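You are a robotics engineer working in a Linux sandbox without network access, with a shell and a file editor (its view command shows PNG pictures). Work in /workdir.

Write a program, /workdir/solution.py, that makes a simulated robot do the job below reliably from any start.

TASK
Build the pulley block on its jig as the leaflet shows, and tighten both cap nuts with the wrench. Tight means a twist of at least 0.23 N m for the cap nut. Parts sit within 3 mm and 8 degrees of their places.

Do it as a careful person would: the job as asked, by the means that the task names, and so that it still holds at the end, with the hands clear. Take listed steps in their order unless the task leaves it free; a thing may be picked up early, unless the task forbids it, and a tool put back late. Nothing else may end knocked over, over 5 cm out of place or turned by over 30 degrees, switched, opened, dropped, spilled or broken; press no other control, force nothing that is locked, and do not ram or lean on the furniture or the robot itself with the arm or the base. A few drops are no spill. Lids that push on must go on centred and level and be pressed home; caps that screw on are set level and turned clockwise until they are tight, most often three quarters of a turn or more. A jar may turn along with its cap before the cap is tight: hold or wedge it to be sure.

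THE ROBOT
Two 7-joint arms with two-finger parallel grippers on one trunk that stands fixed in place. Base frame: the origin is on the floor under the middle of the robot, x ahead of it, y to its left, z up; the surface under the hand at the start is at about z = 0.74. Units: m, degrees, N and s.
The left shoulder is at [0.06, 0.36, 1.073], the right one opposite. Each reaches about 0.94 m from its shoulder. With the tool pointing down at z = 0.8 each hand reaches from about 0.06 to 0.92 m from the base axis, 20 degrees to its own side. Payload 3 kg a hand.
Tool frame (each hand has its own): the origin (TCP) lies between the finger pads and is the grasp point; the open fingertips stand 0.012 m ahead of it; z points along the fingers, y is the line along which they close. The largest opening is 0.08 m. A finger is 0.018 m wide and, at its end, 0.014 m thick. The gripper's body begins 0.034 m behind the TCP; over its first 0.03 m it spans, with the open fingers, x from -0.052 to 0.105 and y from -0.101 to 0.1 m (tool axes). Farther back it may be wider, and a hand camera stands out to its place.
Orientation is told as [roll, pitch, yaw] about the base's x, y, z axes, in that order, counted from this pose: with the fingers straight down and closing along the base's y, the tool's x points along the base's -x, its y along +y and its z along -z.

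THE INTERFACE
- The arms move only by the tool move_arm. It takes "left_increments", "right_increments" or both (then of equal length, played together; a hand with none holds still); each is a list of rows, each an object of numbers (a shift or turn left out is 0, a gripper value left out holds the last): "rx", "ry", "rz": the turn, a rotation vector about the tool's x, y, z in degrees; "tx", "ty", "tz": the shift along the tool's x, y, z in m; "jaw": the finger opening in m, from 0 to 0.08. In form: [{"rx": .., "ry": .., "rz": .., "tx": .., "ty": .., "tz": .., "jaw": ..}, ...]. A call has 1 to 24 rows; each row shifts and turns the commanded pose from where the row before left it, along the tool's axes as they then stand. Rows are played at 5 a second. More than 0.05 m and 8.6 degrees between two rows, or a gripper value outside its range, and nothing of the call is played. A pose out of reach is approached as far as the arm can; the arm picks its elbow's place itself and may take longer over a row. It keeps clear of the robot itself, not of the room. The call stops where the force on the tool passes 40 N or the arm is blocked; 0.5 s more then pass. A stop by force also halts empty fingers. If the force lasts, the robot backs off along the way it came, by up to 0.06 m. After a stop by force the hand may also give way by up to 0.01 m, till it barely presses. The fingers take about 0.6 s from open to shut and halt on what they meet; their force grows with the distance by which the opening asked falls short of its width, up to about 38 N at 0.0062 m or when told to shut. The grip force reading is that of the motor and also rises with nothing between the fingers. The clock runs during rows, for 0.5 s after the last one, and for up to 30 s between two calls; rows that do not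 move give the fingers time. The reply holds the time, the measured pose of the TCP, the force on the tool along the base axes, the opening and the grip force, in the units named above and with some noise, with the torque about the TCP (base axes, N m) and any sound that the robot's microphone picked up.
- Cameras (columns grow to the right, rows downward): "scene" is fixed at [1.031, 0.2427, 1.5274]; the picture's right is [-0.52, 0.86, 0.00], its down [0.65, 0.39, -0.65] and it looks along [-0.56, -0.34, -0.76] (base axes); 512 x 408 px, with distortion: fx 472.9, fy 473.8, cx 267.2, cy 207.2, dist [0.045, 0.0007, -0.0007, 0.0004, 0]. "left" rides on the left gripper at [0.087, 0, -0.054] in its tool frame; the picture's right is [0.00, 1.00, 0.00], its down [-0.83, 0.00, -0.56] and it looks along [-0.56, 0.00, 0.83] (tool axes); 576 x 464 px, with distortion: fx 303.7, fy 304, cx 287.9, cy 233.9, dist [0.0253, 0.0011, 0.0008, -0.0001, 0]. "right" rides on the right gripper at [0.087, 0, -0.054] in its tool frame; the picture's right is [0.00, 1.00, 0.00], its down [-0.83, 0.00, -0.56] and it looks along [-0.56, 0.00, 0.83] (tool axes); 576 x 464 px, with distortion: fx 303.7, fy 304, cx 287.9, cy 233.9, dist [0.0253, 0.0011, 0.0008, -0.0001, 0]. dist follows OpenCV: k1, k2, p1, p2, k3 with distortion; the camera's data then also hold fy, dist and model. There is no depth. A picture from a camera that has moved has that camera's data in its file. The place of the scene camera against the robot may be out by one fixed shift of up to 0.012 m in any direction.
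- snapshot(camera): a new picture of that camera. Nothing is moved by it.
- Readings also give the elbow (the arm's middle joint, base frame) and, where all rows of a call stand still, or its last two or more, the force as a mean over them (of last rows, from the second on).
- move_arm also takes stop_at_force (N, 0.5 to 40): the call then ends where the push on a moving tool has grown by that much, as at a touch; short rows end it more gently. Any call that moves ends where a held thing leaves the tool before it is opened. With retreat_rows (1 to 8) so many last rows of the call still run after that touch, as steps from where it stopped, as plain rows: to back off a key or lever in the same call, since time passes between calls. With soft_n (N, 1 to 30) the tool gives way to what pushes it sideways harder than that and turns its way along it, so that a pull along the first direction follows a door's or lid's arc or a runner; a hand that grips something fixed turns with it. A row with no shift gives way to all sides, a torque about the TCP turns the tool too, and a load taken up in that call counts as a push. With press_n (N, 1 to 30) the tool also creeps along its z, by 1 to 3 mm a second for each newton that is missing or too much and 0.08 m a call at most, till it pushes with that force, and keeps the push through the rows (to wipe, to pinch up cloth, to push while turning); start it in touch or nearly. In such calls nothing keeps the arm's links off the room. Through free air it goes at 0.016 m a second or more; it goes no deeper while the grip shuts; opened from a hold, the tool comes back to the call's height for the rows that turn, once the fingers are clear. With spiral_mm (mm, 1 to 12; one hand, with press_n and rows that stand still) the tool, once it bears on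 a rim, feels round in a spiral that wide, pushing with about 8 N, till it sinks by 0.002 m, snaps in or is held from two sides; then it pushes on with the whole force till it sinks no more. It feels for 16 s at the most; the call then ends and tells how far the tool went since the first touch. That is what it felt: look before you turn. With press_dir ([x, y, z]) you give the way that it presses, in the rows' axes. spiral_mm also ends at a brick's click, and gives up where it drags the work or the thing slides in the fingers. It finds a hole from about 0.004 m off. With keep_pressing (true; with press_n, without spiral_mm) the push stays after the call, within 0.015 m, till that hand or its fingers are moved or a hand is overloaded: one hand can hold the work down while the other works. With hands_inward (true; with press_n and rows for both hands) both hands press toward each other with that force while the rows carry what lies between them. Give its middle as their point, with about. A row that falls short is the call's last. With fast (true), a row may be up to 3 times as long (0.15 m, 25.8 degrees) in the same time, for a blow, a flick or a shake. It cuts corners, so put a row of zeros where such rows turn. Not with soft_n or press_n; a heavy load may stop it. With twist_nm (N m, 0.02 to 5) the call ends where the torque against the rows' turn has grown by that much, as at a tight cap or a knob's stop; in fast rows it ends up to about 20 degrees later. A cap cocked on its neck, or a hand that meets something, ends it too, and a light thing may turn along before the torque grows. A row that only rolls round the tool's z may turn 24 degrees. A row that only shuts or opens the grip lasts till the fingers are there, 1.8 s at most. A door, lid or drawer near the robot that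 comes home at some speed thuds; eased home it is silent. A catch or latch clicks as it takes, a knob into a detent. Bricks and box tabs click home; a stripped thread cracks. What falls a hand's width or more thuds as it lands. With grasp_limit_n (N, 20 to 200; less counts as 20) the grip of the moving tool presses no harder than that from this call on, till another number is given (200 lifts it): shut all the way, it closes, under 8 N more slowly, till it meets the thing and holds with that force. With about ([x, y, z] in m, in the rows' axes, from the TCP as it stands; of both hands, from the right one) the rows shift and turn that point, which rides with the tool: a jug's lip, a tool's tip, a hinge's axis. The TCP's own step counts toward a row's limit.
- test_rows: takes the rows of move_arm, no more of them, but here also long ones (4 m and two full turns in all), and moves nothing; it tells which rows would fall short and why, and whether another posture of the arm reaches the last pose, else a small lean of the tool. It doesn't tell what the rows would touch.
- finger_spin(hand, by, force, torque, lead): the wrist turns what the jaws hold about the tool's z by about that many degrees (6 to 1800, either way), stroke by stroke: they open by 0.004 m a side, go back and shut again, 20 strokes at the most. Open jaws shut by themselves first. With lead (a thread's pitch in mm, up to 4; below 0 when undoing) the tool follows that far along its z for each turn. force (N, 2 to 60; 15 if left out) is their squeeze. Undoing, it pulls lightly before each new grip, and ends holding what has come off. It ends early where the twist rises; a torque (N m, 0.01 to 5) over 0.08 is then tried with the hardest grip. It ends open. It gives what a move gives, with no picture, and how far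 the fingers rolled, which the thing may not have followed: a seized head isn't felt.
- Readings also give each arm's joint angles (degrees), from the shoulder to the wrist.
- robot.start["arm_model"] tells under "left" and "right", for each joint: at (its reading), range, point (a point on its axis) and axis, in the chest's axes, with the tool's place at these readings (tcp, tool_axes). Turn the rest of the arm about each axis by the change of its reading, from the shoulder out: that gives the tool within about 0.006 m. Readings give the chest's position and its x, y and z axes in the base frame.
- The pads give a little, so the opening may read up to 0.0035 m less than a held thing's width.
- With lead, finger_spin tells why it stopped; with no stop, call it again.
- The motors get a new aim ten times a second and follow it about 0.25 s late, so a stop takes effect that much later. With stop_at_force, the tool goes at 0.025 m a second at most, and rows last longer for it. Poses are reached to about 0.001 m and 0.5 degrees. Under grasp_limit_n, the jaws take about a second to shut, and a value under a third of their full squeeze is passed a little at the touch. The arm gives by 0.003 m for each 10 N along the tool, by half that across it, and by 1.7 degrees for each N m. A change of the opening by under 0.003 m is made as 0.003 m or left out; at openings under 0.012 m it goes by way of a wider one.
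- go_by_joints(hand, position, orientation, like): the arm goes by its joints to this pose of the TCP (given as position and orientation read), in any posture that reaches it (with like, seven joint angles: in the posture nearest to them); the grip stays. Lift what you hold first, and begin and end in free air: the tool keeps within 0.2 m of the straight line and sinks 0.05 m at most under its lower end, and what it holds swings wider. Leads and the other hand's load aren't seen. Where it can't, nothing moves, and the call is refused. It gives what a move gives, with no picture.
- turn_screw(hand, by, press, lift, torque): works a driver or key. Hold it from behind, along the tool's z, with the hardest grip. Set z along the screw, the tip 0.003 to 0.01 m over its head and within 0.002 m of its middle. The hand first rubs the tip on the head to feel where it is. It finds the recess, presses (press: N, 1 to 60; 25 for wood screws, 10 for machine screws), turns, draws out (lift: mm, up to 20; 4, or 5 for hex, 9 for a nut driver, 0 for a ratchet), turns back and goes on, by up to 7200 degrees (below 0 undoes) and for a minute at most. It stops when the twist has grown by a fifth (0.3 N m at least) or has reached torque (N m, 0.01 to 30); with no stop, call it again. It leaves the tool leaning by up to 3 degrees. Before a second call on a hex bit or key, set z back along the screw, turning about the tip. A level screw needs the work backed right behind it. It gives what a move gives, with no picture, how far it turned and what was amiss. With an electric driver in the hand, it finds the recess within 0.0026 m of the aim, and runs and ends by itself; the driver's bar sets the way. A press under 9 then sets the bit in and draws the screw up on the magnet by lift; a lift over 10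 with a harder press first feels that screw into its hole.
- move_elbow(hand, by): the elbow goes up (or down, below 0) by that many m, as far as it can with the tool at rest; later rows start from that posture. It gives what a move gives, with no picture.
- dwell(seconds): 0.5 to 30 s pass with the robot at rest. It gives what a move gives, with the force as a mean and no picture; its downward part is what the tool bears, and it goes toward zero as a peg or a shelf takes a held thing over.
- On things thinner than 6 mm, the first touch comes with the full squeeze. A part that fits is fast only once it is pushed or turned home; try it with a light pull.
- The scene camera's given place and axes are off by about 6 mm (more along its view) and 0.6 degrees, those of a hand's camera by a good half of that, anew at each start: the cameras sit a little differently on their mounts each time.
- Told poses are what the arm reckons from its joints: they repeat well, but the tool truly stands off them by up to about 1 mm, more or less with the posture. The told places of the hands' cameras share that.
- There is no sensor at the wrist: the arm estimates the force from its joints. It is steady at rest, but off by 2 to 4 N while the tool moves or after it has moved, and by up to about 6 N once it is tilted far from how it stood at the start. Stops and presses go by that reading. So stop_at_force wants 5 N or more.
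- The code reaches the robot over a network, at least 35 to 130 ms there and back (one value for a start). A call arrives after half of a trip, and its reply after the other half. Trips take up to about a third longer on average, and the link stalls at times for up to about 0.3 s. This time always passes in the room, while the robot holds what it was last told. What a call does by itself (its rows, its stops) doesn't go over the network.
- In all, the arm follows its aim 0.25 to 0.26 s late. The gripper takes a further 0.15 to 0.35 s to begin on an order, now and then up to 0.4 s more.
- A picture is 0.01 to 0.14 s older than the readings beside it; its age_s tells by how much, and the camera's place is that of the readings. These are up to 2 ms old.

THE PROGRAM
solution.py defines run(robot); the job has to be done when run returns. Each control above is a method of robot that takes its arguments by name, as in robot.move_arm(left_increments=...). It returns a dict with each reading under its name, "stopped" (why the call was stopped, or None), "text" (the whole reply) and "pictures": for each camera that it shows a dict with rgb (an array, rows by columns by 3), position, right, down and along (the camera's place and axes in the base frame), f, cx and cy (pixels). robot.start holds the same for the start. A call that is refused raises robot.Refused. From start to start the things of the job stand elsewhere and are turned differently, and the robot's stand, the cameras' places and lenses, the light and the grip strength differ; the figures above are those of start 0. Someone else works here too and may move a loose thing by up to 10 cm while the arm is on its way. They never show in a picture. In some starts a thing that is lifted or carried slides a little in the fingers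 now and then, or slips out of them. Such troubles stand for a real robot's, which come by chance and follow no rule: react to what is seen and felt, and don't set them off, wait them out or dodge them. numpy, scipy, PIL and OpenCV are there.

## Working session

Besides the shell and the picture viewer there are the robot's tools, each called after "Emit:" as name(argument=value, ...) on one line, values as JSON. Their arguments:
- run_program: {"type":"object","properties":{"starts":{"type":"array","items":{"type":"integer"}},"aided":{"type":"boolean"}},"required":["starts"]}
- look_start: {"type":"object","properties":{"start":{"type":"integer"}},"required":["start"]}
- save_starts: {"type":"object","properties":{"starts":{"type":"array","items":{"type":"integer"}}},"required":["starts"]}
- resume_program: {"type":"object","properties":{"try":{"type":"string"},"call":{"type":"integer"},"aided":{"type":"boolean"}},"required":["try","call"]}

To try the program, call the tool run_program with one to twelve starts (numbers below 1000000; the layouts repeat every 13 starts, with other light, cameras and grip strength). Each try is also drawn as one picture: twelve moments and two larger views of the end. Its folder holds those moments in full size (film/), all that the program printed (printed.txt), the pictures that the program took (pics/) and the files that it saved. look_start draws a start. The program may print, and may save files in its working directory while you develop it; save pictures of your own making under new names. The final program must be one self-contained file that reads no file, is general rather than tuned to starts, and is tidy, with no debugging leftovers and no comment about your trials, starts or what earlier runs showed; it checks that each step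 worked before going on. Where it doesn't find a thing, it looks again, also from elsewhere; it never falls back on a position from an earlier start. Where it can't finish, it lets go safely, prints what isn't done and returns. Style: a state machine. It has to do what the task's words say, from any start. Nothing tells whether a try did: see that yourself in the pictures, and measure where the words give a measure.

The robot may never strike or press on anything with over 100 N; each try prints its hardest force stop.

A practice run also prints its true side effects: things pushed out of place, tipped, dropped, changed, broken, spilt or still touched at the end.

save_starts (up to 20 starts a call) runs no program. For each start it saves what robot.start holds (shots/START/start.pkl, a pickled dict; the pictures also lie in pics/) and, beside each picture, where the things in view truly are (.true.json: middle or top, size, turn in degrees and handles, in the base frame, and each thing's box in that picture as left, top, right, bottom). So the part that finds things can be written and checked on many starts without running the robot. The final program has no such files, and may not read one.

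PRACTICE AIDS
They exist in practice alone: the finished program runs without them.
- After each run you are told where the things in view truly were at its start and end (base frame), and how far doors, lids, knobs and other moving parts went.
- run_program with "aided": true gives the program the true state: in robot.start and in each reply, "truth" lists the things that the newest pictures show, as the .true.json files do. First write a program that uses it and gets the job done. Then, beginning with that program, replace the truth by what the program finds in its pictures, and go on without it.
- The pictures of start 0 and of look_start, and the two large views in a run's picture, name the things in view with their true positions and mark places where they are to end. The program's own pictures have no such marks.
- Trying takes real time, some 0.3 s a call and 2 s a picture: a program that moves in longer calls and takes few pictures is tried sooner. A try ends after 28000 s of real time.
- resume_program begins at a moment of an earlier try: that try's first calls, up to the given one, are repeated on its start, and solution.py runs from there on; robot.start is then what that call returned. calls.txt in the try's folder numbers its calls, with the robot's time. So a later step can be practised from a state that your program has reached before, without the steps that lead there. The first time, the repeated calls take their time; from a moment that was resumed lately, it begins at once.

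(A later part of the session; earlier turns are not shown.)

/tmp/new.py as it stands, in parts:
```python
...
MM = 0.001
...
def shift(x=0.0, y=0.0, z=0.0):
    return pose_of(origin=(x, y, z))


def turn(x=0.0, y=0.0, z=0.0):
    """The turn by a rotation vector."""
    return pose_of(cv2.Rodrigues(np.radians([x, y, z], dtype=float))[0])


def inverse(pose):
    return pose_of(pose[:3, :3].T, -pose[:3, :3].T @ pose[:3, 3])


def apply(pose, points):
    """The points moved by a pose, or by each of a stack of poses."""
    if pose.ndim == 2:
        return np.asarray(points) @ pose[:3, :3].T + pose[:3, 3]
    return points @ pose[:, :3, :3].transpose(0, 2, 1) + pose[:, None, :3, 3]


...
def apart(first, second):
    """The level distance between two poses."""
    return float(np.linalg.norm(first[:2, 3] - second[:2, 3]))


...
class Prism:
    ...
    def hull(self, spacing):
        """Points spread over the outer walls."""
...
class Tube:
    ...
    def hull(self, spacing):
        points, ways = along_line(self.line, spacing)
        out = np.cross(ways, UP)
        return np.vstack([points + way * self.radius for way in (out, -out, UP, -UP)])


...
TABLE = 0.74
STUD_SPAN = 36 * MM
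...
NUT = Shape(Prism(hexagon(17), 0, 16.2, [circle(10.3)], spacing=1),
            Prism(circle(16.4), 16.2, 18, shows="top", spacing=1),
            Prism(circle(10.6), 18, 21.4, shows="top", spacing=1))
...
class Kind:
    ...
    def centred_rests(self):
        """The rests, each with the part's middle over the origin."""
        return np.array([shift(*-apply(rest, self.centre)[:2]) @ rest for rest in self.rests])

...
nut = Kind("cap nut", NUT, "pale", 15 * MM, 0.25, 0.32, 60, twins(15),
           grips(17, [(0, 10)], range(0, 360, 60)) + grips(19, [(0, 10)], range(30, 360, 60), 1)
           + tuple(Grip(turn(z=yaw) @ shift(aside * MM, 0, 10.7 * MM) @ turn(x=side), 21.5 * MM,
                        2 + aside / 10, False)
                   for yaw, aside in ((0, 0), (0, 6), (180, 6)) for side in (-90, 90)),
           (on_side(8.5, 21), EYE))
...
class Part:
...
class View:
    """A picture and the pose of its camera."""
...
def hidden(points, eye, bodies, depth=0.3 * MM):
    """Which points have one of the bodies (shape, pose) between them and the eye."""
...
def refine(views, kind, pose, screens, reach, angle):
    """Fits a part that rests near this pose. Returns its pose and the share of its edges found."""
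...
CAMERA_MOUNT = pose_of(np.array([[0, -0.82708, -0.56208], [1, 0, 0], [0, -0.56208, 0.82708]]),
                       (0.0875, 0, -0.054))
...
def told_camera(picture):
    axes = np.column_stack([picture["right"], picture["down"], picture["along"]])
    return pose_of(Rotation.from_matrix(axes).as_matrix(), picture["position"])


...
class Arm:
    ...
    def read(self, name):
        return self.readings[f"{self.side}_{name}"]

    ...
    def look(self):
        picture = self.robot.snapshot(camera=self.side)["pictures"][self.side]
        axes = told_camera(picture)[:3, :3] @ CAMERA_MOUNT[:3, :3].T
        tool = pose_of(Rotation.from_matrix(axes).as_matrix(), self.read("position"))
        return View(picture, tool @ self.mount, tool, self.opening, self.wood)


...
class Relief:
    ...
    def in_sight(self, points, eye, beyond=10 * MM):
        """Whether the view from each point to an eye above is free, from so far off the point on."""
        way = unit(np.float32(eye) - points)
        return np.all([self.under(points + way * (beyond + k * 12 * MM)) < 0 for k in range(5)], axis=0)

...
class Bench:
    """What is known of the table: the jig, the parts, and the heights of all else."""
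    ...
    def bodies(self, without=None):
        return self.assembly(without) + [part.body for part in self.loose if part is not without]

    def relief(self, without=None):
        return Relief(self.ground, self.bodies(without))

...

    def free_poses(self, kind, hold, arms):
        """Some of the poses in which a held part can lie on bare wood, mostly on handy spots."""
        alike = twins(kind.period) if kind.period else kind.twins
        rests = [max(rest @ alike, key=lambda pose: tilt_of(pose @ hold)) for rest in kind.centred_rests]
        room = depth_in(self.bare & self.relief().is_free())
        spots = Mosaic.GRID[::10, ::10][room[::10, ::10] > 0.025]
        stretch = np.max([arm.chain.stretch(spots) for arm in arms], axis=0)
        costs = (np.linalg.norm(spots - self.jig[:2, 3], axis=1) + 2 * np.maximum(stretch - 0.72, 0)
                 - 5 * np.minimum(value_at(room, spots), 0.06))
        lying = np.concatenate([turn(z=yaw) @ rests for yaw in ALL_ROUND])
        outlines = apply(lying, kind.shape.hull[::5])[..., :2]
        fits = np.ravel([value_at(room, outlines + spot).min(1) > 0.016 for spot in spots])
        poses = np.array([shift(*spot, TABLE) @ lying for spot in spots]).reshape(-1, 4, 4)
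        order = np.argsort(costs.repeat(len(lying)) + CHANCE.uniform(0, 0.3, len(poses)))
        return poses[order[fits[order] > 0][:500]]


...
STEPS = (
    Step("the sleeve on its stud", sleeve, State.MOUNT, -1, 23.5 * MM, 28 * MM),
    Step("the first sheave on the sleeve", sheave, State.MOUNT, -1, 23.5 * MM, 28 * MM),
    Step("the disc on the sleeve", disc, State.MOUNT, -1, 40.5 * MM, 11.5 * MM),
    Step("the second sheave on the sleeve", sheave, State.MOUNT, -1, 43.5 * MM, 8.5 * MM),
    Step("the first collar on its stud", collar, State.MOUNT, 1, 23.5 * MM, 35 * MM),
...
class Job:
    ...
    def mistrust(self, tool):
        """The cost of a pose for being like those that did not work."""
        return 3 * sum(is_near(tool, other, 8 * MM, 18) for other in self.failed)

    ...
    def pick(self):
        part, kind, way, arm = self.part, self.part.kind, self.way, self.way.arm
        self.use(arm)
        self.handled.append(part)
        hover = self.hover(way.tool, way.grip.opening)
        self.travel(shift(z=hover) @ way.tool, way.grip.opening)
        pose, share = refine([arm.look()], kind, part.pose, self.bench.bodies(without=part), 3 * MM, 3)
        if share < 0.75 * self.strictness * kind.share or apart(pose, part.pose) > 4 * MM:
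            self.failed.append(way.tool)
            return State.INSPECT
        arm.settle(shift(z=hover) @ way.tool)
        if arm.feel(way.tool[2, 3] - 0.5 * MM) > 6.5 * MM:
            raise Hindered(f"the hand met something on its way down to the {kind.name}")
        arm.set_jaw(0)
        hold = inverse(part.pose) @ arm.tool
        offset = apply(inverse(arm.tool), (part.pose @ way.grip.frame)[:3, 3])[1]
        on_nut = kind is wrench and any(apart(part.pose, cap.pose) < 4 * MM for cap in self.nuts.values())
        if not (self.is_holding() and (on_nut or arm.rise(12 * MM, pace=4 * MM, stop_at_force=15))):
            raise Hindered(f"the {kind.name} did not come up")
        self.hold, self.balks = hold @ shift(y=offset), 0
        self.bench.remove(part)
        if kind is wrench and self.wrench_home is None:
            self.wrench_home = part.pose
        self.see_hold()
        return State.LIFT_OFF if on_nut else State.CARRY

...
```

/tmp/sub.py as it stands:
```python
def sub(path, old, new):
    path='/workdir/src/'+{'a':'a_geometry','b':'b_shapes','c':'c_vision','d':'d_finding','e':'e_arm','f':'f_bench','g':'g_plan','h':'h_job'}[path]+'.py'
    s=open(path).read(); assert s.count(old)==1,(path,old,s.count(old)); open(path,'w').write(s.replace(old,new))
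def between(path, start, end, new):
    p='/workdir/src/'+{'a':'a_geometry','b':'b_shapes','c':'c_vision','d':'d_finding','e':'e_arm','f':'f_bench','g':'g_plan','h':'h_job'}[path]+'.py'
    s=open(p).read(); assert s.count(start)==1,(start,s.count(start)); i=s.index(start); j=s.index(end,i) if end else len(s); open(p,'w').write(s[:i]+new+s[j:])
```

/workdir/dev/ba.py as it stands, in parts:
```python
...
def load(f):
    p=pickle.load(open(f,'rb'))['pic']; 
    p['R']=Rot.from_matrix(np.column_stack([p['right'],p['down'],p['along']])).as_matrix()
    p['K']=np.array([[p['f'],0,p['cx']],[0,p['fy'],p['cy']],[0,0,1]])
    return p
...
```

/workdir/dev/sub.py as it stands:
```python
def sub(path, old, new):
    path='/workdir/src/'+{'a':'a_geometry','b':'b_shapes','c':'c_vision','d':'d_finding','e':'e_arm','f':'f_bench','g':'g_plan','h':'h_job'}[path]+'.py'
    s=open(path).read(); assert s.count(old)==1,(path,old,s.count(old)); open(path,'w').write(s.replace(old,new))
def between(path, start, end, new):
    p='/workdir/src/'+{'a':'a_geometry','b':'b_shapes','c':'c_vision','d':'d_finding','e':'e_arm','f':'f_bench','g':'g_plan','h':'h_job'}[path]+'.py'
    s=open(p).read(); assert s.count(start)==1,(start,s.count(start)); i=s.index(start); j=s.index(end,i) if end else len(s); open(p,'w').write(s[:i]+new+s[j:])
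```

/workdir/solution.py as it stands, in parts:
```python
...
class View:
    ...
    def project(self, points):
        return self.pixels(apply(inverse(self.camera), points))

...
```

View /tmp/b.png

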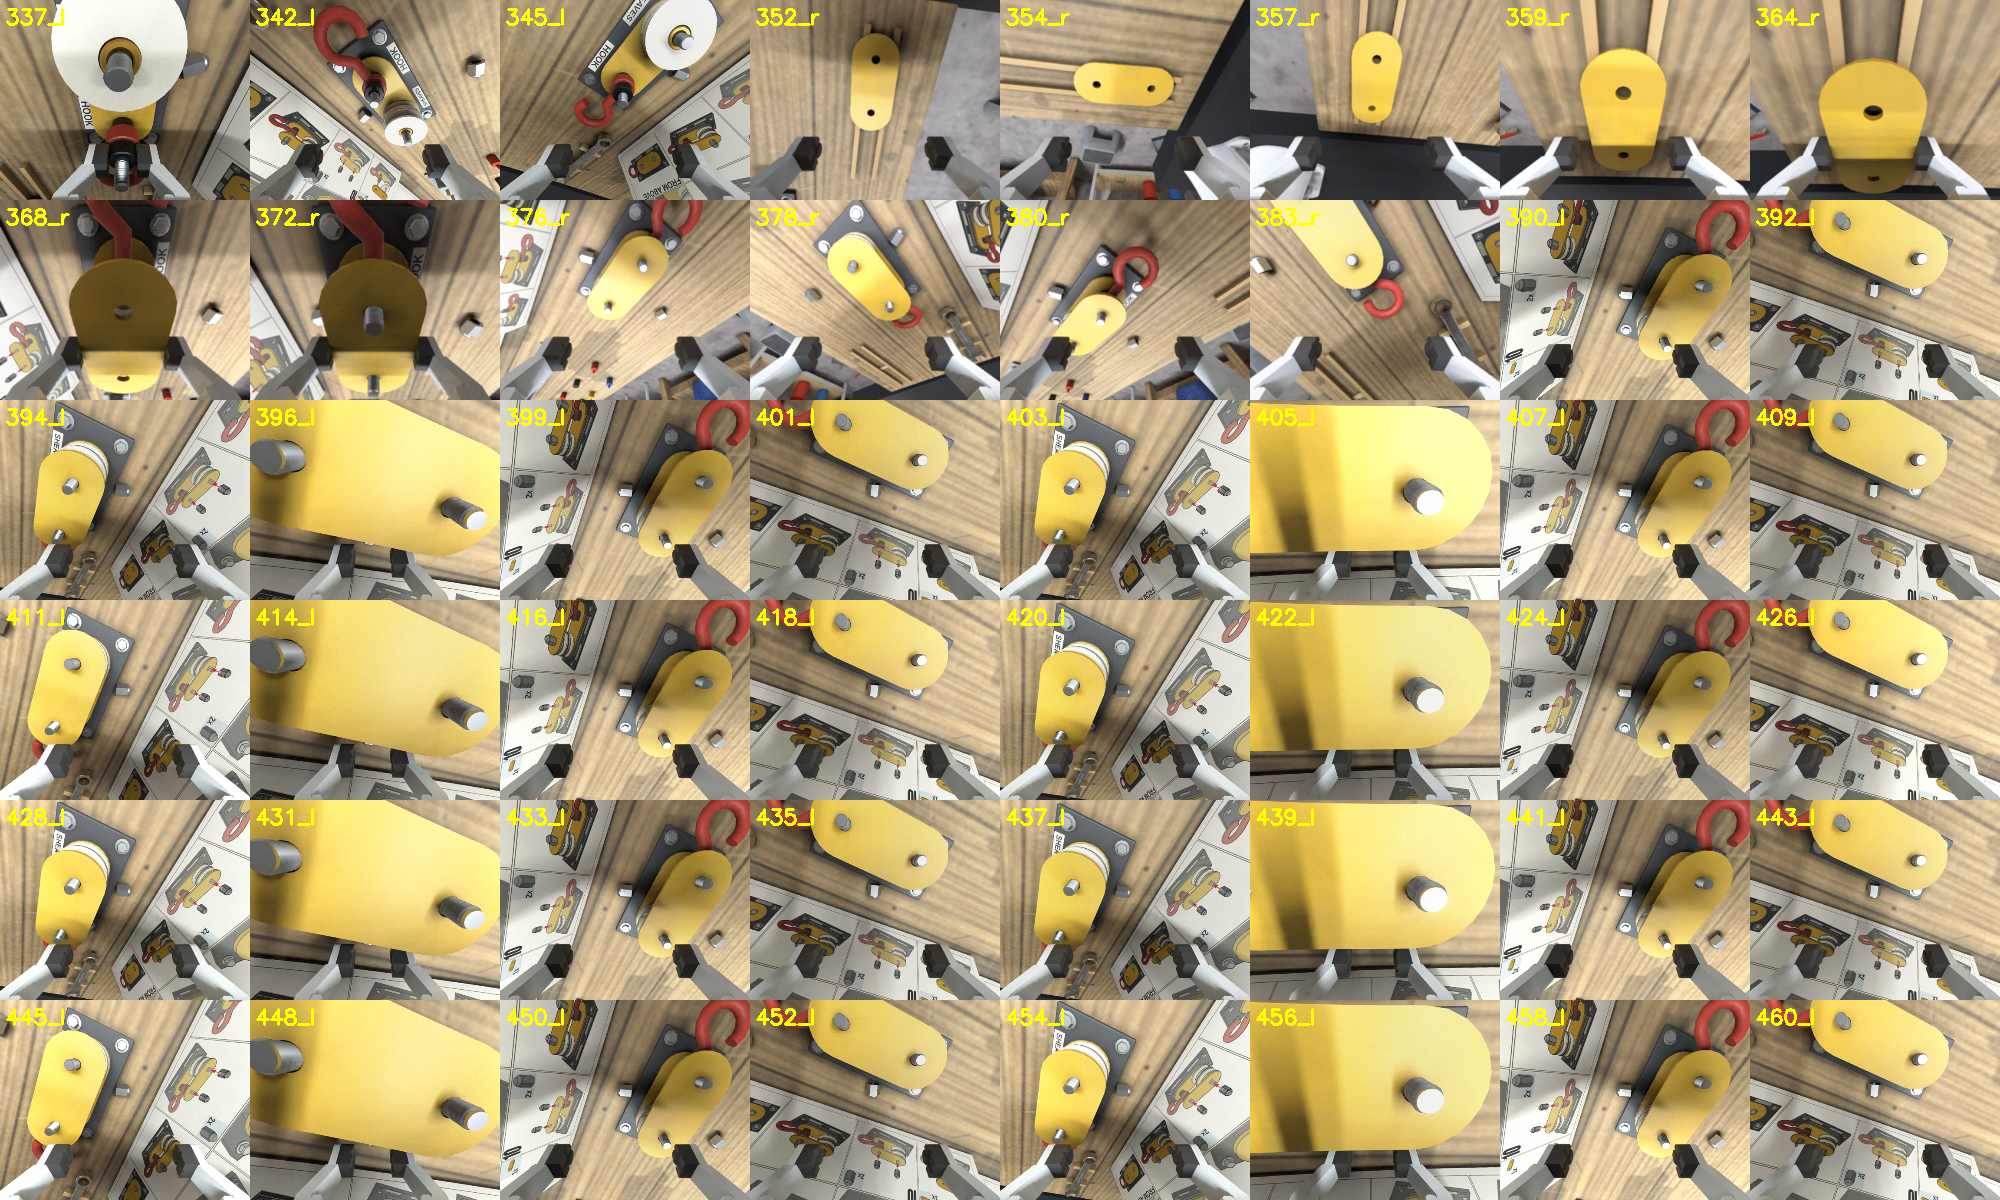

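```bash
cd /workdir; cat > /tmp/e.py <<'EOF'
exec(open('dev/sub.py').read())
sub('h','''        pose, share = refine([arm.look()], kind, part.pose, self.bench.bodies(without=part), 3 * MM, 3)
        if share < 0.75 * self.strictness * kind.share or apart(pose, part.pose) > 4 * MM:
''','''        if self.bench.has_moved(arm.look(), part, self.strictness):
''')
sub('f','''    def free_poses(self, kind, hold, arms):
''','''    def has_moved(self, view, part, strictness):
        """Whether a view shows that a part is not where it was. Of a hidden place it shows nothing."""
        kind, others = part.kind, self.bodies(without=part)
        points = apply(part.pose, kind.shape.hull[::len(kind.shape.hull) // 200 + 1])
        if hidden(points, view.camera[:3, 3], others).mean() > 0.5:
            return False
        pose, share = refine([view], kind, part.pose, others, 3 * MM, 3)
        return share < 0.75 * strictness * kind.share or apart(pose, part.pose) > 4 * MM

    def free_poses(self, kind, hold, arms):
''')
EOF
python3 /tmp/e.py; cat src/[a-z]_*.py > /tmp/new.py; awk 'length>108' /tmp/new.py; python3 - <<'EOF'
import json,glob
exec(open('/tmp/new.py').read())
def rv(n,o=.03):
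    f=glob.glob('runs/059_start2047/pics/%03d_*.png'%n)[0]
    p=json.load(open(f[:-4]+'.json')); p['rgb']=cv2.imread(f)[:,:,::-1].copy(); t=told_camera(p)@inverse(CAMERA_MOUNT); return View(p,told_camera(p),t,o)
jig=shift(.59,.02,TABLE)@turn(z=180); b=Bench(jig,jig@shift(y=.1))
b.mounted=[Part(s.kind,jig@shift(s.stud*STUD_SPAN,0,s.height)) for s in STEPS[:8]]
q=Part(nut,shift(.607,-.039,TABLE)@turn(z=-71)@nut.centred_rests[0]); b.loose=[q]
for n in (390,392,394,396,405):
    v=rv(n); print(n,hidden(apply(q.pose,NUT.hull[::len(NUT.hull)//200+1]),v.camera[:3,3],b.bodies(without=q)).mean(), n>395 and b.has_moved(v,q,1))
F=sorted(glob.glob('runs/059_start2044/pics/*.png'))[-64:]
T=[]
for f in F:
    im=cv2.resize(cv2.imread(f),(225,180)); cv2.putText(im,f.split('/')[-1][:5],(5,24),0,0.7,(0,255,255),2); T.append(im)
cv2.imwrite('/tmp/b.png',np.vstack([np.hstack(T[i:i+8]) for i in range(0,len(T),8)]))
EOF
awk 'NR>507{printf "%s%.1f ",substr($4,1,1),$2-t} {t=$2}' runs/059_start2044/calls.txt
```

```text
390 0.0 False
392 0.0 False
394 0.0 False
396 0.16875 True
405 0.30625 True
m1.8 m5.6 m1.0 s0.0 m5.0 s0.1 m6.0 m1.0 s0.1 m4.5 s0.1 m4.7 s0.1 m11.1 s0.0 m1.3 m1.2 m1.2 m3.2 m1.8 m1.6 s0.0 m4.9 s0.1 m1.8 m1.2 m1.2 m5.2 s0.0 m5.4 s0.0 m1.3 m1.4 m1.5 m1.4 m1.4 m1.4 m1.4 m1.4 m1.3 m1.4 m1.4 s0.1 m1.5 m5.1 s0.1 m5.3 s0.1 m5.3 s0.1 m1.6 s0.1 m6.2 m2.6 s0.1 m1.8 m1.2 m1.1 m5.2 s0.1 m5.3 s0.1 m1.7 m1.2 m1.3 m1.4 m1.4 m1.4 m1.4 m1.4 m1.2 m1.2 m1.4 m1.1 s0.2 m1.6 m5.1 s0.1 m5.3 s0.1 m5.3 s0.1 m1.8 s0.1 m6.2 m1.3 s0.1 m1.8 m1.2 m1.2 m1.2 m1.1 m2.3 m1.6 m1.8 m5.6 m2.4 s0.0 m4.6 s0.1 m4.5 s0.1 m13.4 m1.8 
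```

View /tmp/b.png

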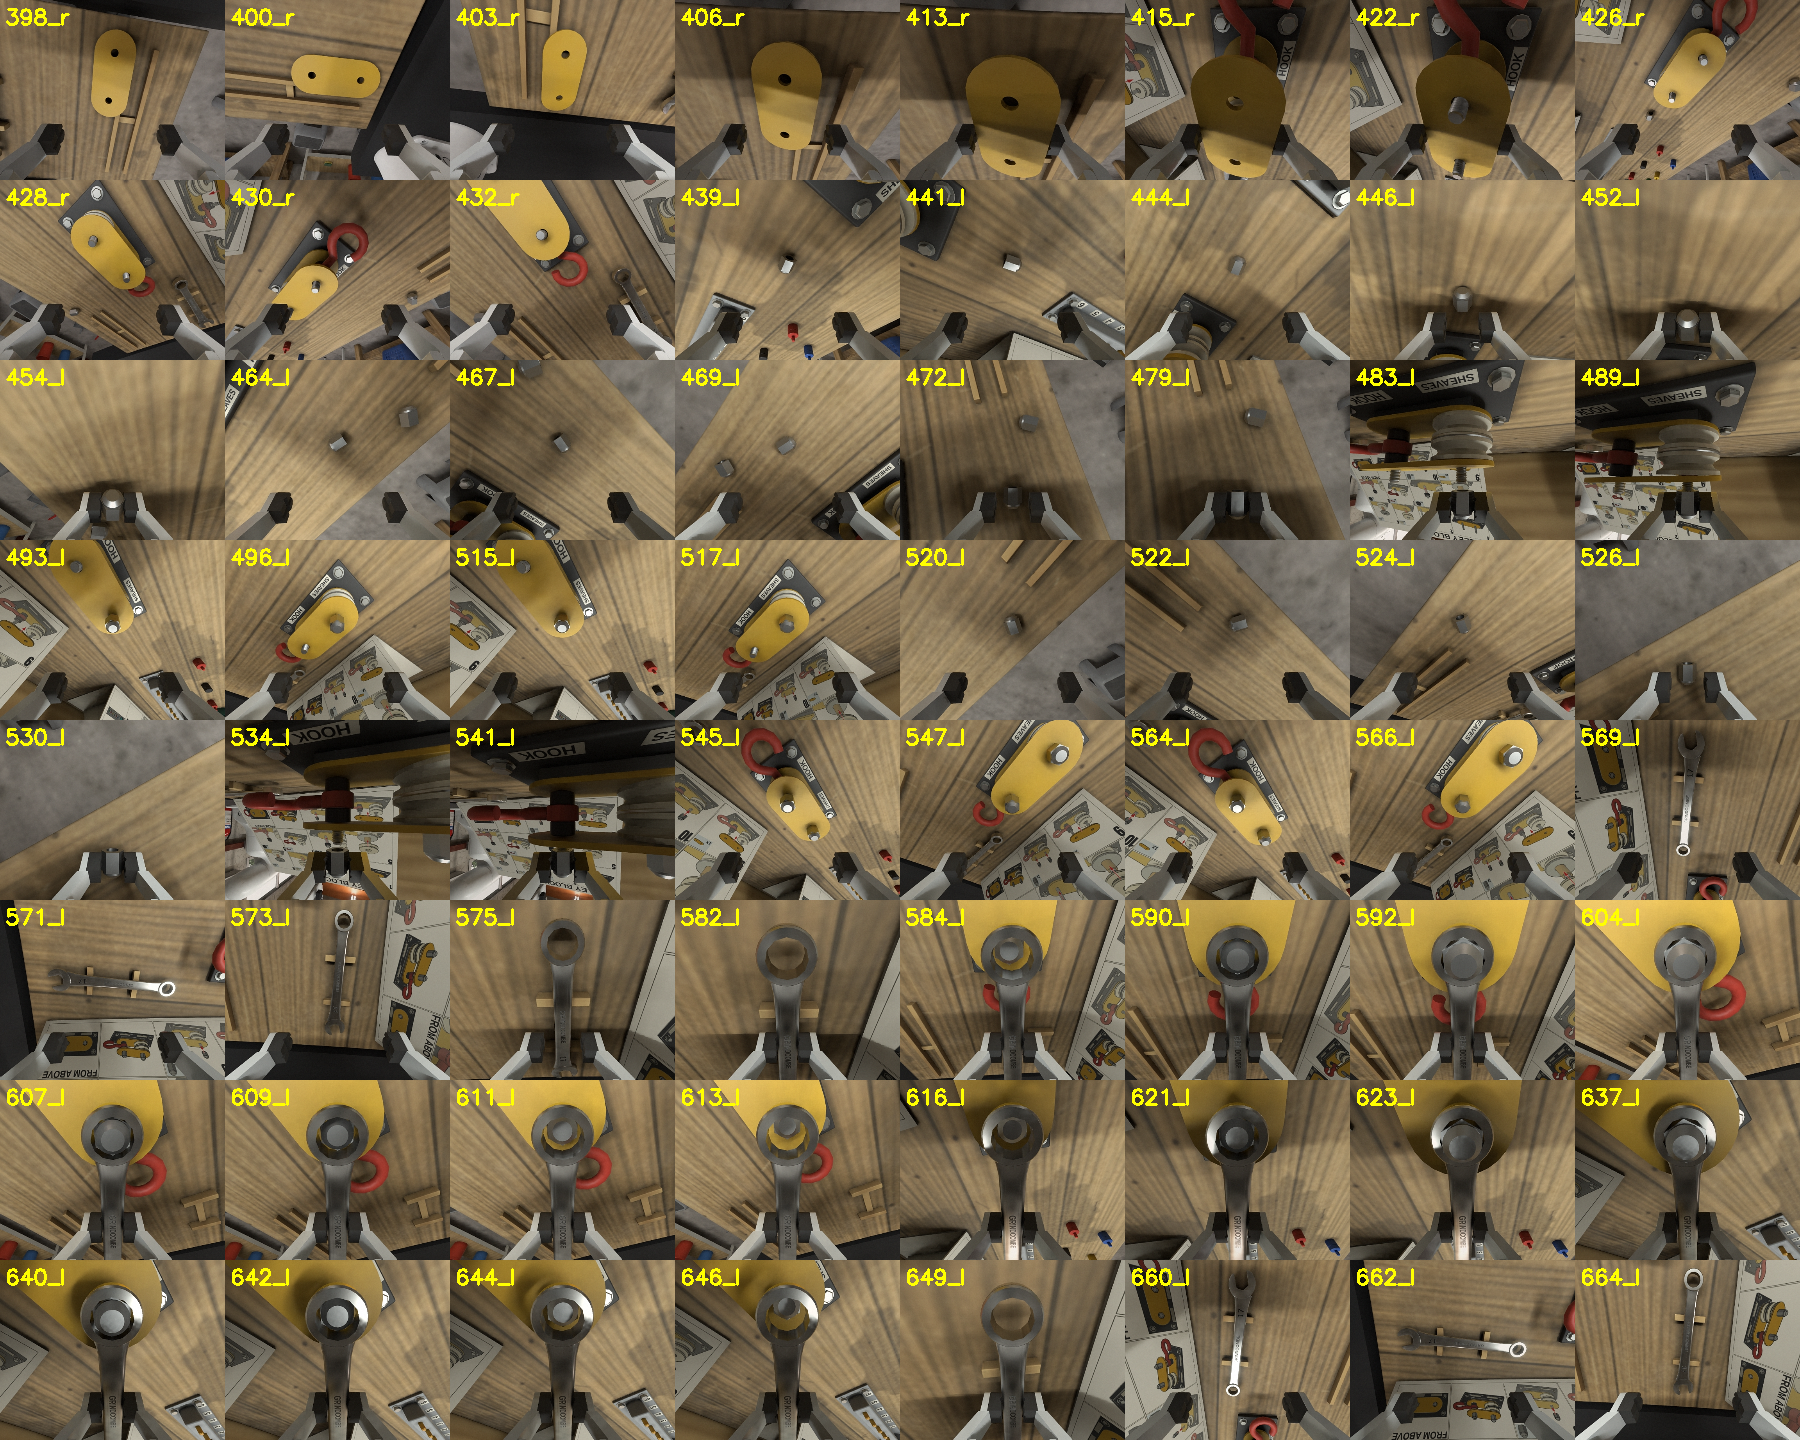

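```bash
cd /workdir; cat > /tmp/e.py <<'EOF'
exec(open('dev/sub.py').read())
sub('f','''        kind, others = part.kind, self.bodies(without=part)
        points = apply(part.pose, kind.shape.hull[::len(kind.shape.hull) // 200 + 1])
        if hidden(points, view.camera[:3, 3], others).mean() > 0.5:
            return False
        pose, share = refine([view], kind, part.pose, others, 3 * MM, 3)
        return share < 0.75 * strictness * kind.share or apart(pose, part.pose) > 4 * MM
''','''        points = apply(part.pose, part.kind.shape.hull)
        if self.relief(without=part).in_sight(points, view.camera[:3, 3], 18 * MM).mean() < 0.5:
            return False
        pose, share = refine([view], part.kind, part.pose, self.bodies(without=part), 3 * MM, 3)
        return share < 0.75 * strictness * part.kind.share or apart(pose, part.pose) > 4 * MM
''')
sub('h','''        if self.bench.has_moved(arm.look(), part, self.strictness):
''','''        inspected_anew = self.mistrust(way.tool) > 0
        if not inspected_anew and self.bench.has_moved(arm.look(), part, self.strictness):
''')
EOF
python3 /tmp/e.py; cat src/[a-z]_*.py > /tmp/new.py; awk 'length>108' /tmp/new.py; python3 - <<'EOF'
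import json,glob
exec(open('/tmp/new.py').read())
def rv(n,o=.03):
    f=glob.glob('runs/059_start2047/pics/%03d_*.png'%n)[0]
    p=json.load(open(f[:-4]+'.json')); p['rgb']=cv2.imread(f)[:,:,::-1].copy(); t=told_camera(p)@inverse(CAMERA_MOUNT); return View(p,told_camera(p),t,o)
jig=shift(.59,.02,TABLE)@turn(z=180); b=Bench(jig,jig@shift(y=.2))
b.mounted=[Part(s.kind,jig@shift(s.stud*STUD_SPAN,0,s.height)) for s in STEPS[:8]]
q=Part(nut,shift(.607,-.039,TABLE)@turn(z=-71)@nut.centred_rests[0]); b.loose=[q]
for n in (390,392,394,396,405):
    v=rv(n); print(n,b.relief(without=q).in_sight(apply(q.pose,NUT.hull),v.camera[:3,3],18*MM).mean(), n>395 and b.has_moved(v,q,1))
g=Part(nut,shift(0,-.04)@q.pose); print('empty place in view ->',b.has_moved(rv(390,.08),g,1))
EOF
cp /tmp/new.py solution.py; python3 -m py_compile solution.py; cp solution.py dev/solution_060.py; rm -rf dev/src_060; cp -r src dev/src_060; diff dev/solution_058.py solution.py
```

```text
390 1.0 False
392 1.0 False
394 1.0 False
396 0.41875 False
405 0.15 False
empty place in view -> False
1597a1598,1605
>     def has_moved(self, view, part, strictness):
>         """Whether a view shows that a part is not where it was. Of a hidden place it shows nothing."""
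>         points = apply(part.pose, part.kind.shape.hull)
>         if self.relief(without=part).in_sight(points, view.camera[:3, 3], 18 * MM).mean() < 0.5:
>             return False
>         pose, share = refine([view], part.kind, part.pose, self.bodies(without=part), 3 * MM, 3)
>         return share < 0.75 * strictness * part.kind.share or apart(pose, part.pose) > 4 * MM
> 
2262,2263c2270,2271
<         pose, share = refine([arm.look()], kind, part.pose, self.bench.bodies(without=part), 3 * MM, 3)
<         if share < 0.75 * self.strictness * kind.share or apart(pose, part.pose) > 4 * MM:
---
>         inspected_anew = self.mistrust(way.tool) > 0
>         if not inspected_anew and self.bench.has_moved(arm.look(), part, self.strictness):
```

```bash
cd /workdir; python3 - <<'EOF'
import json,glob
exec(open('solution.py').read())
def rv(n,o=.03):
    f=glob.glob('runs/059_start2047/pics/%03d_*.png'%n)[0]
    p=json.load(open(f[:-4]+'.json')); p['rgb']=cv2.imread(f)[:,:,::-1].copy(); t=told_camera(p)@inverse(CAMERA_MOUNT); return View(p,told_camera(p),t,o)
jig=shift(.59,.02,TABLE)@turn(z=180); b=Bench(jig,jig@shift(y=.2))
b.mounted=[Part(s.kind,jig@shift(s.stud*STUD_SPAN,0,s.height)) for s in STEPS[:8]]
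v=rv(390,.08)
for k in (nut,collar,sleeve):
  for x,y in ((.607,-.079),(.58,-.06),(.64,-.06),(.53,-.06)):
    g=Part(k,shift(x,y,TABLE)@turn(z=-71)@k.centred_rests[0])
    print(k.name,x,y,'in sight',b.relief().in_sight(apply(g.pose,k.shape.hull),v.camera[:3,3],18*MM).mean(),'share %.2f'%refine([v],k,g.pose,b.bodies(),3*MM,3)[1],b.has_moved(v,g,1),v.project(g.middle).round())
EOF
```

```text
cap nut 0.607 -0.079 in sight 1.0 share 0.38 False [230. 187.]
cap nut 0.58 -0.06 in sight 1.0 share 0.18 True [275. 159.]
cap nut 0.64 -0.06 in sight 1.0 share 0.21 True [239. 244.]
cap nut 0.53 -0.06 in sight 1.0 share 0.21 True [310.  73.]
collar 0.607 -0.079 in sight 1.0 share 0.23 True [231. 186.]
collar 0.58 -0.06 in sight 1.0 share 0.09 True [275. 158.]
collar 0.64 -0.06 in sight 1.0 share 0.24 True [240. 243.]
collar 0.53 -0.06 in sight 1.0 share 0.12 True [310.  74.]
sleeve 0.607 -0.079 in sight 1.0 share 0.27 True [227. 190.]
sleeve 0.58 -0.06 in sight 1.0 share 0.10 True [274. 160.]
sleeve 0.64 -0.06 in sight 1.0 share 0.20 True [237. 250.]
sleeve 0.53 -0.06 in sight 1.0 share 0.11 True [312.  70.]
```

Emit:
run_program(starts=[2047,2051,2052,2053,2054,2055])

```text
start 2047: the program ran to its end; ended at 1722 s after 589 calls; force stops 0; side effects: none; picture: runs/060_start2047/film.png
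truly, at the start (base frame, m): long axle sleeve middle [0.729, -0.012, 0.758], turned -113.0 degrees; nylon sheave middle [0.806, 0.119, 0.748], turned 31.0 degrees; short collar middle [0.711, 0.082, 0.746], turned 77.0 degrees; nylon sheave middle [0.529, 0.218, 0.748], turned -79.0 degrees; short collar middle [0.487, -0.035, 0.746], turned -31.0 degrees; divider disc middle [0.446, 0.22, 0.748], turned -175.0 degrees; cheek plate middle [0.289, 0.182, 0.752], turned -178.0 degrees; lifting hook middle [0.288, 0.059, 0.747], turned -29.0 degrees; cap nut middle [0.607, -0.039, 0.748], turned -71.0 degrees; cap nut middle [0.624, 0.136, 0.748], turned -13.0 degrees; leaflet middle [0.609, -0.184, 0.873], turned -177.0 degrees; ignition lead boot middle [0.575, -0.413, 0.747], turned 180.0 degrees; ignition lead boot middle [0.515, -0.413, 0.747], turned 180.0 degrees
truly, at the end (base frame, m): nylon sheave middle [0.626, 0.02, 0.792], turned -149.0 degrees; nylon sheave middle [0.626, 0.019, 0.772], turned 100.0 degrees; short collar middle [0.554, 0.02, 0.77], turned -123.0 degrees; divider disc middle [0.626, 0.02, 0.782], turned -118.0 degrees; cheek plate middle [0.59, 0.019, 0.803], turned 180.0 degrees; lifting hook middle [0.516, 0.022, 0.782], turned -179.0 degrees; cap nut middle [0.626, 0.02, 0.815], turned 46.0 degrees; cap nut middle [0.554, 0.02, 0.815], turned 71.0 degrees
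The pulley block is built and both nuts are tight.

start 2051: the program ran to its end; ended at 1645 s after 572 calls; force stops 0; side effects: none; picture: runs/060_start2051/film.png
truly, at the start (base frame, m): long axle sleeve middle [0.747, 0.075, 0.758], turned 33.0 degrees; nylon sheave middle [0.747, 0.152, 0.748], turned 14.0 degrees; short collar middle [0.815, 0.099, 0.746], turned 77.0 degrees; nylon sheave middle [0.592, 0.091, 0.748], turned 97.0 degrees; short collar middle [0.678, 0.095, 0.746], turned -84.0 degrees; divider disc middle [0.573, 0.218, 0.749], turned 175.0 degrees; cheek plate middle [0.429, 0.184, 0.752], turned 178.0 degrees; lifting hook middle [0.469, 0.046, 0.747], turned 2.0 degrees; cap nut middle [0.854, 0.217, 0.748], turned 3.0 degrees; cap nut middle [0.899, 0.109, 0.748], turned -85.0 degrees; leaflet middle [0.618, -0.213, 0.873], turned -169.0 degrees; wrench middle [0.485, -0.04, 0.755], turned -180.0 degrees
truly, at the end (base frame, m): nylon sheave middle [0.776, 0.02, 0.772], turned -151.0 degrees; nylon sheave middle [0.776, 0.02, 0.792], turned 67.0 degrees; short collar middle [0.704, 0.02, 0.77], turned 140.0 degrees; divider disc middle [0.776, 0.02, 0.782], turned 85.0 degrees; cheek plate middle [0.74, 0.02, 0.803], turned 0.0 degrees; lifting hook middle [0.666, 0.022, 0.782], turned -179.0 degrees; cap nut middle [0.704, 0.02, 0.815], turned 78.0 degrees; cap nut middle [0.776, 0.02, 0.815], turned -5.0 degrees
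The pulley block is built and both nuts are tight.

start 2052: the program ran to its end; ended at 1508 s after 493 calls; force stops 0; side effects: none; picture: runs/060_start2052/film.png
truly, at the start (base frame, m): long axle sleeve middle [0.64, 0.057, 0.758], turned 15.0 degrees; nylon sheave middle [0.692, -0.006, 0.748], turned -73.0 degrees; short collar middle [0.719, 0.125, 0.746], turned 142.0 degrees; nylon sheave middle [0.601, -0.116, 0.748], turned -148.0 degrees; short collar middle [0.684, -0.219, 0.746], turned 155.0 degrees; divider disc middle [0.612, -0.297, 0.751], turned -91.0 degrees; cheek plate middle [0.615, -0.41, 0.752], turned -90.0 degrees; lifting hook middle [0.718, -0.373, 0.747], turned -12.0 degrees; cap nut middle [0.56, -0.206, 0.748], turned 30.0 degrees; cap nut middle [0.561, -0.481, 0.748], turned 100.0 degrees; blue dripper middle [0.6, 0.22, 0.754], turned -90.0 degrees
truly, at the end (base frame, m): long axle sleeve middle [0.78, -0.074, 0.782], turned -75.0 degrees; nylon sheave middle [0.78, -0.073, 0.772], turned -28.0 degrees; nylon sheave middle [0.78, -0.073, 0.792], turned 121.0 degrees; short collar middle [0.78, -0.146, 0.77], turned 64.0 degrees; divider disc middle [0.78, -0.073, 0.782], turned -1.0 degrees; cheek plate middle [0.78, -0.11, 0.803], turned -90.0 degrees; lifting hook middle [0.777, -0.184, 0.782], turned -90.0 degrees; cap nut middle [0.78, -0.074, 0.815], turned 108.0 degrees; cap nut middle [0.78, -0.146, 0.815], turned -92.0 degrees
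The pulley block is built and both nuts are tight.

start 2053: the program ran to its end; ended at 1504 s after 497 calls; force stops 0; side effects: none; picture: runs/060_start2053/film.png
truly, at the start (base frame, m): long axle sleeve middle [0.709, -0.033, 0.758], turned -6.0 degrees; nylon sheave middle [0.742, 0.047, 0.748], turned -168.0 degrees; short collar middle [0.835, 0.005, 0.746], turned 101.0 degrees; nylon sheave middle [0.527, 0.129, 0.748], turned 179.0 degrees; short collar middle [0.672, 0.123, 0.746], turned 87.0 degrees; divider disc middle [0.414, 0.185, 0.751], turned -179.0 degrees; cheek plate middle [0.289, 0.221, 0.749], turned 177.0 degrees; lifting hook middle [0.321, 0.072, 0.747], turned 110.0 degrees; cap nut middle [0.737, 0.182, 0.748], turned 69.0 degrees; cap nut middle [0.533, 0.221, 0.748], turned -102.0 degrees; leaflet middle [0.487, -0.208, 0.873], turned 179.0 degrees; wrench middle [0.335, -0.04, 0.755], turned -180.0 degrees
truly, at the end (base frame, m): nylon sheave middle [0.626, 0.02, 0.792], turned 12.0 degrees; nylon sheave middle [0.626, 0.02, 0.772], turned -1.0 degrees; divider disc middle [0.626, 0.02, 0.782], turned -134.0 degrees; cheek plate middle [0.59, 0.02, 0.803], turned 180.0 degrees; lifting hook middle [0.516, 0.023, 0.782], turned -180.0 degrees; cap nut middle [0.626, 0.02, 0.815], turned 53.0 degrees; cap nut middle [0.554, 0.02, 0.815], turned 49.0 degrees
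The pulley block is built and both nuts are tight.

start 2054: the program ran to its end; ended at 1525 s after 527 calls; force stops 0; side effects: none; picture: runs/060_start2054/film.png
truly, at the start (base frame, m): long axle sleeve middle [0.744, -0.045, 0.758], turned -119.0 degrees; nylon sheave middle [0.797, -0.117, 0.748], turned 146.0 degrees; short collar middle [0.448, -0.115, 0.746], turned 88.0 degrees; nylon sheave middle [0.747, 0.024, 0.748], turned -42.0 degrees; short collar middle [0.54, -0.184, 0.746], turned -81.0 degrees; divider disc middle [0.451, 0.032, 0.751], turned -180.0 degrees; cheek plate middle [0.34, 0.035, 0.752], turned 180.0 degrees; lifting hook middle [0.577, 0.025, 0.747], turned 79.0 degrees; cap nut middle [0.505, 0.093, 0.748], turned -44.0 degrees; cap nut middle [0.832, -0.033, 0.748], turned 145.0 degrees; leaflet middle [0.606, -0.341, 0.873], turned 175.0 degrees; wrench middle [0.385, -0.19, 0.755], turned -180.0 degrees
truly, at the end (base frame, m): nylon sheave middle [0.675, -0.13, 0.772], turned -34.0 degrees; nylon sheave middle [0.675, -0.13, 0.792], turned -132.0 degrees; short collar middle [0.604, -0.13, 0.77], turned -171.0 degrees; divider disc middle [0.676, -0.13, 0.782], turned 0.0 degrees; cheek plate middle [0.64, -0.131, 0.803], turned 0.0 degrees; lifting hook middle [0.566, -0.128, 0.782], turned -179.0 degrees; cap nut middle [0.604, -0.13, 0.815], turned -85.0 degrees; cap nut middle [0.676, -0.13, 0.815], turned -115.0 degrees
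The pulley block is built and both nuts are tight.

start 2055: the program ran to its end; ended at 1467 s after 501 calls; force stops 0; side effects: none; picture: runs/060_start2055/film.png
truly, at the start (base frame, m): long axle sleeve middle [0.875, -0.053, 0.758], turned -159.0 degrees; nylon sheave middle [0.749, 0.01, 0.748], turned -25.0 degrees; short collar middle [0.545, -0.227, 0.746], turned 81.0 degrees; nylon sheave middle [0.627, -0.055, 0.748], turned 159.0 degrees; short collar middle [0.675, -0.233, 0.746], turned -40.0 degrees; divider disc middle [0.502, 0.0, 0.748], turned 175.0 degrees; cheek plate middle [0.34, 0.035, 0.752], turned 180.0 degrees; lifting hook middle [0.414, -0.098, 0.747], turned -162.0 degrees; cap nut middle [0.547, 0.092, 0.748], turned -121.0 degrees; cap nut middle [0.572, 0.044, 0.748], turned -176.0 degrees; leaflet middle [0.506, -0.37, 0.873], turned -177.0 degrees; wrench middle [0.385, -0.19, 0.755], turned -180.0 degrees
truly, at the end (base frame, m): nylon sheave middle [0.675, -0.13, 0.792], turned 156.0 degrees; nylon sheave middle [0.676, -0.13, 0.772], turned -21.0 degrees; short collar middle [0.604, -0.13, 0.77], turned -40.0 degrees; divider disc middle [0.675, -0.13, 0.782], turned -140.0 degrees; cheek plate middle [0.64, -0.13, 0.803], turned 0.0 degrees; lifting hook middle [0.566, -0.128, 0.782], turned -179.0 degrees; cap nut middle [0.604, -0.13, 0.815], turned 47.0 degrees; cap nut middle [0.676, -0.13, 0.815], turned 53.0 degrees; leaflet middle [0.506, -0.37, 0.873], turned -177.0 degrees
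The pulley block is built and both nuts are tight.
```

```bash
cd /workdir && cmp solution.py dev/solution_060.py && echo same && wc -l solution.py && ls runs | tail -12
```

```text
same
2516 solution.py
059_start2045
059_start2046
059_start2047
059_start2048
059_start2049
059_start2050
060_start2047
060_start2051
060_start2052
060_start2053
060_start2054
060_start2055
```

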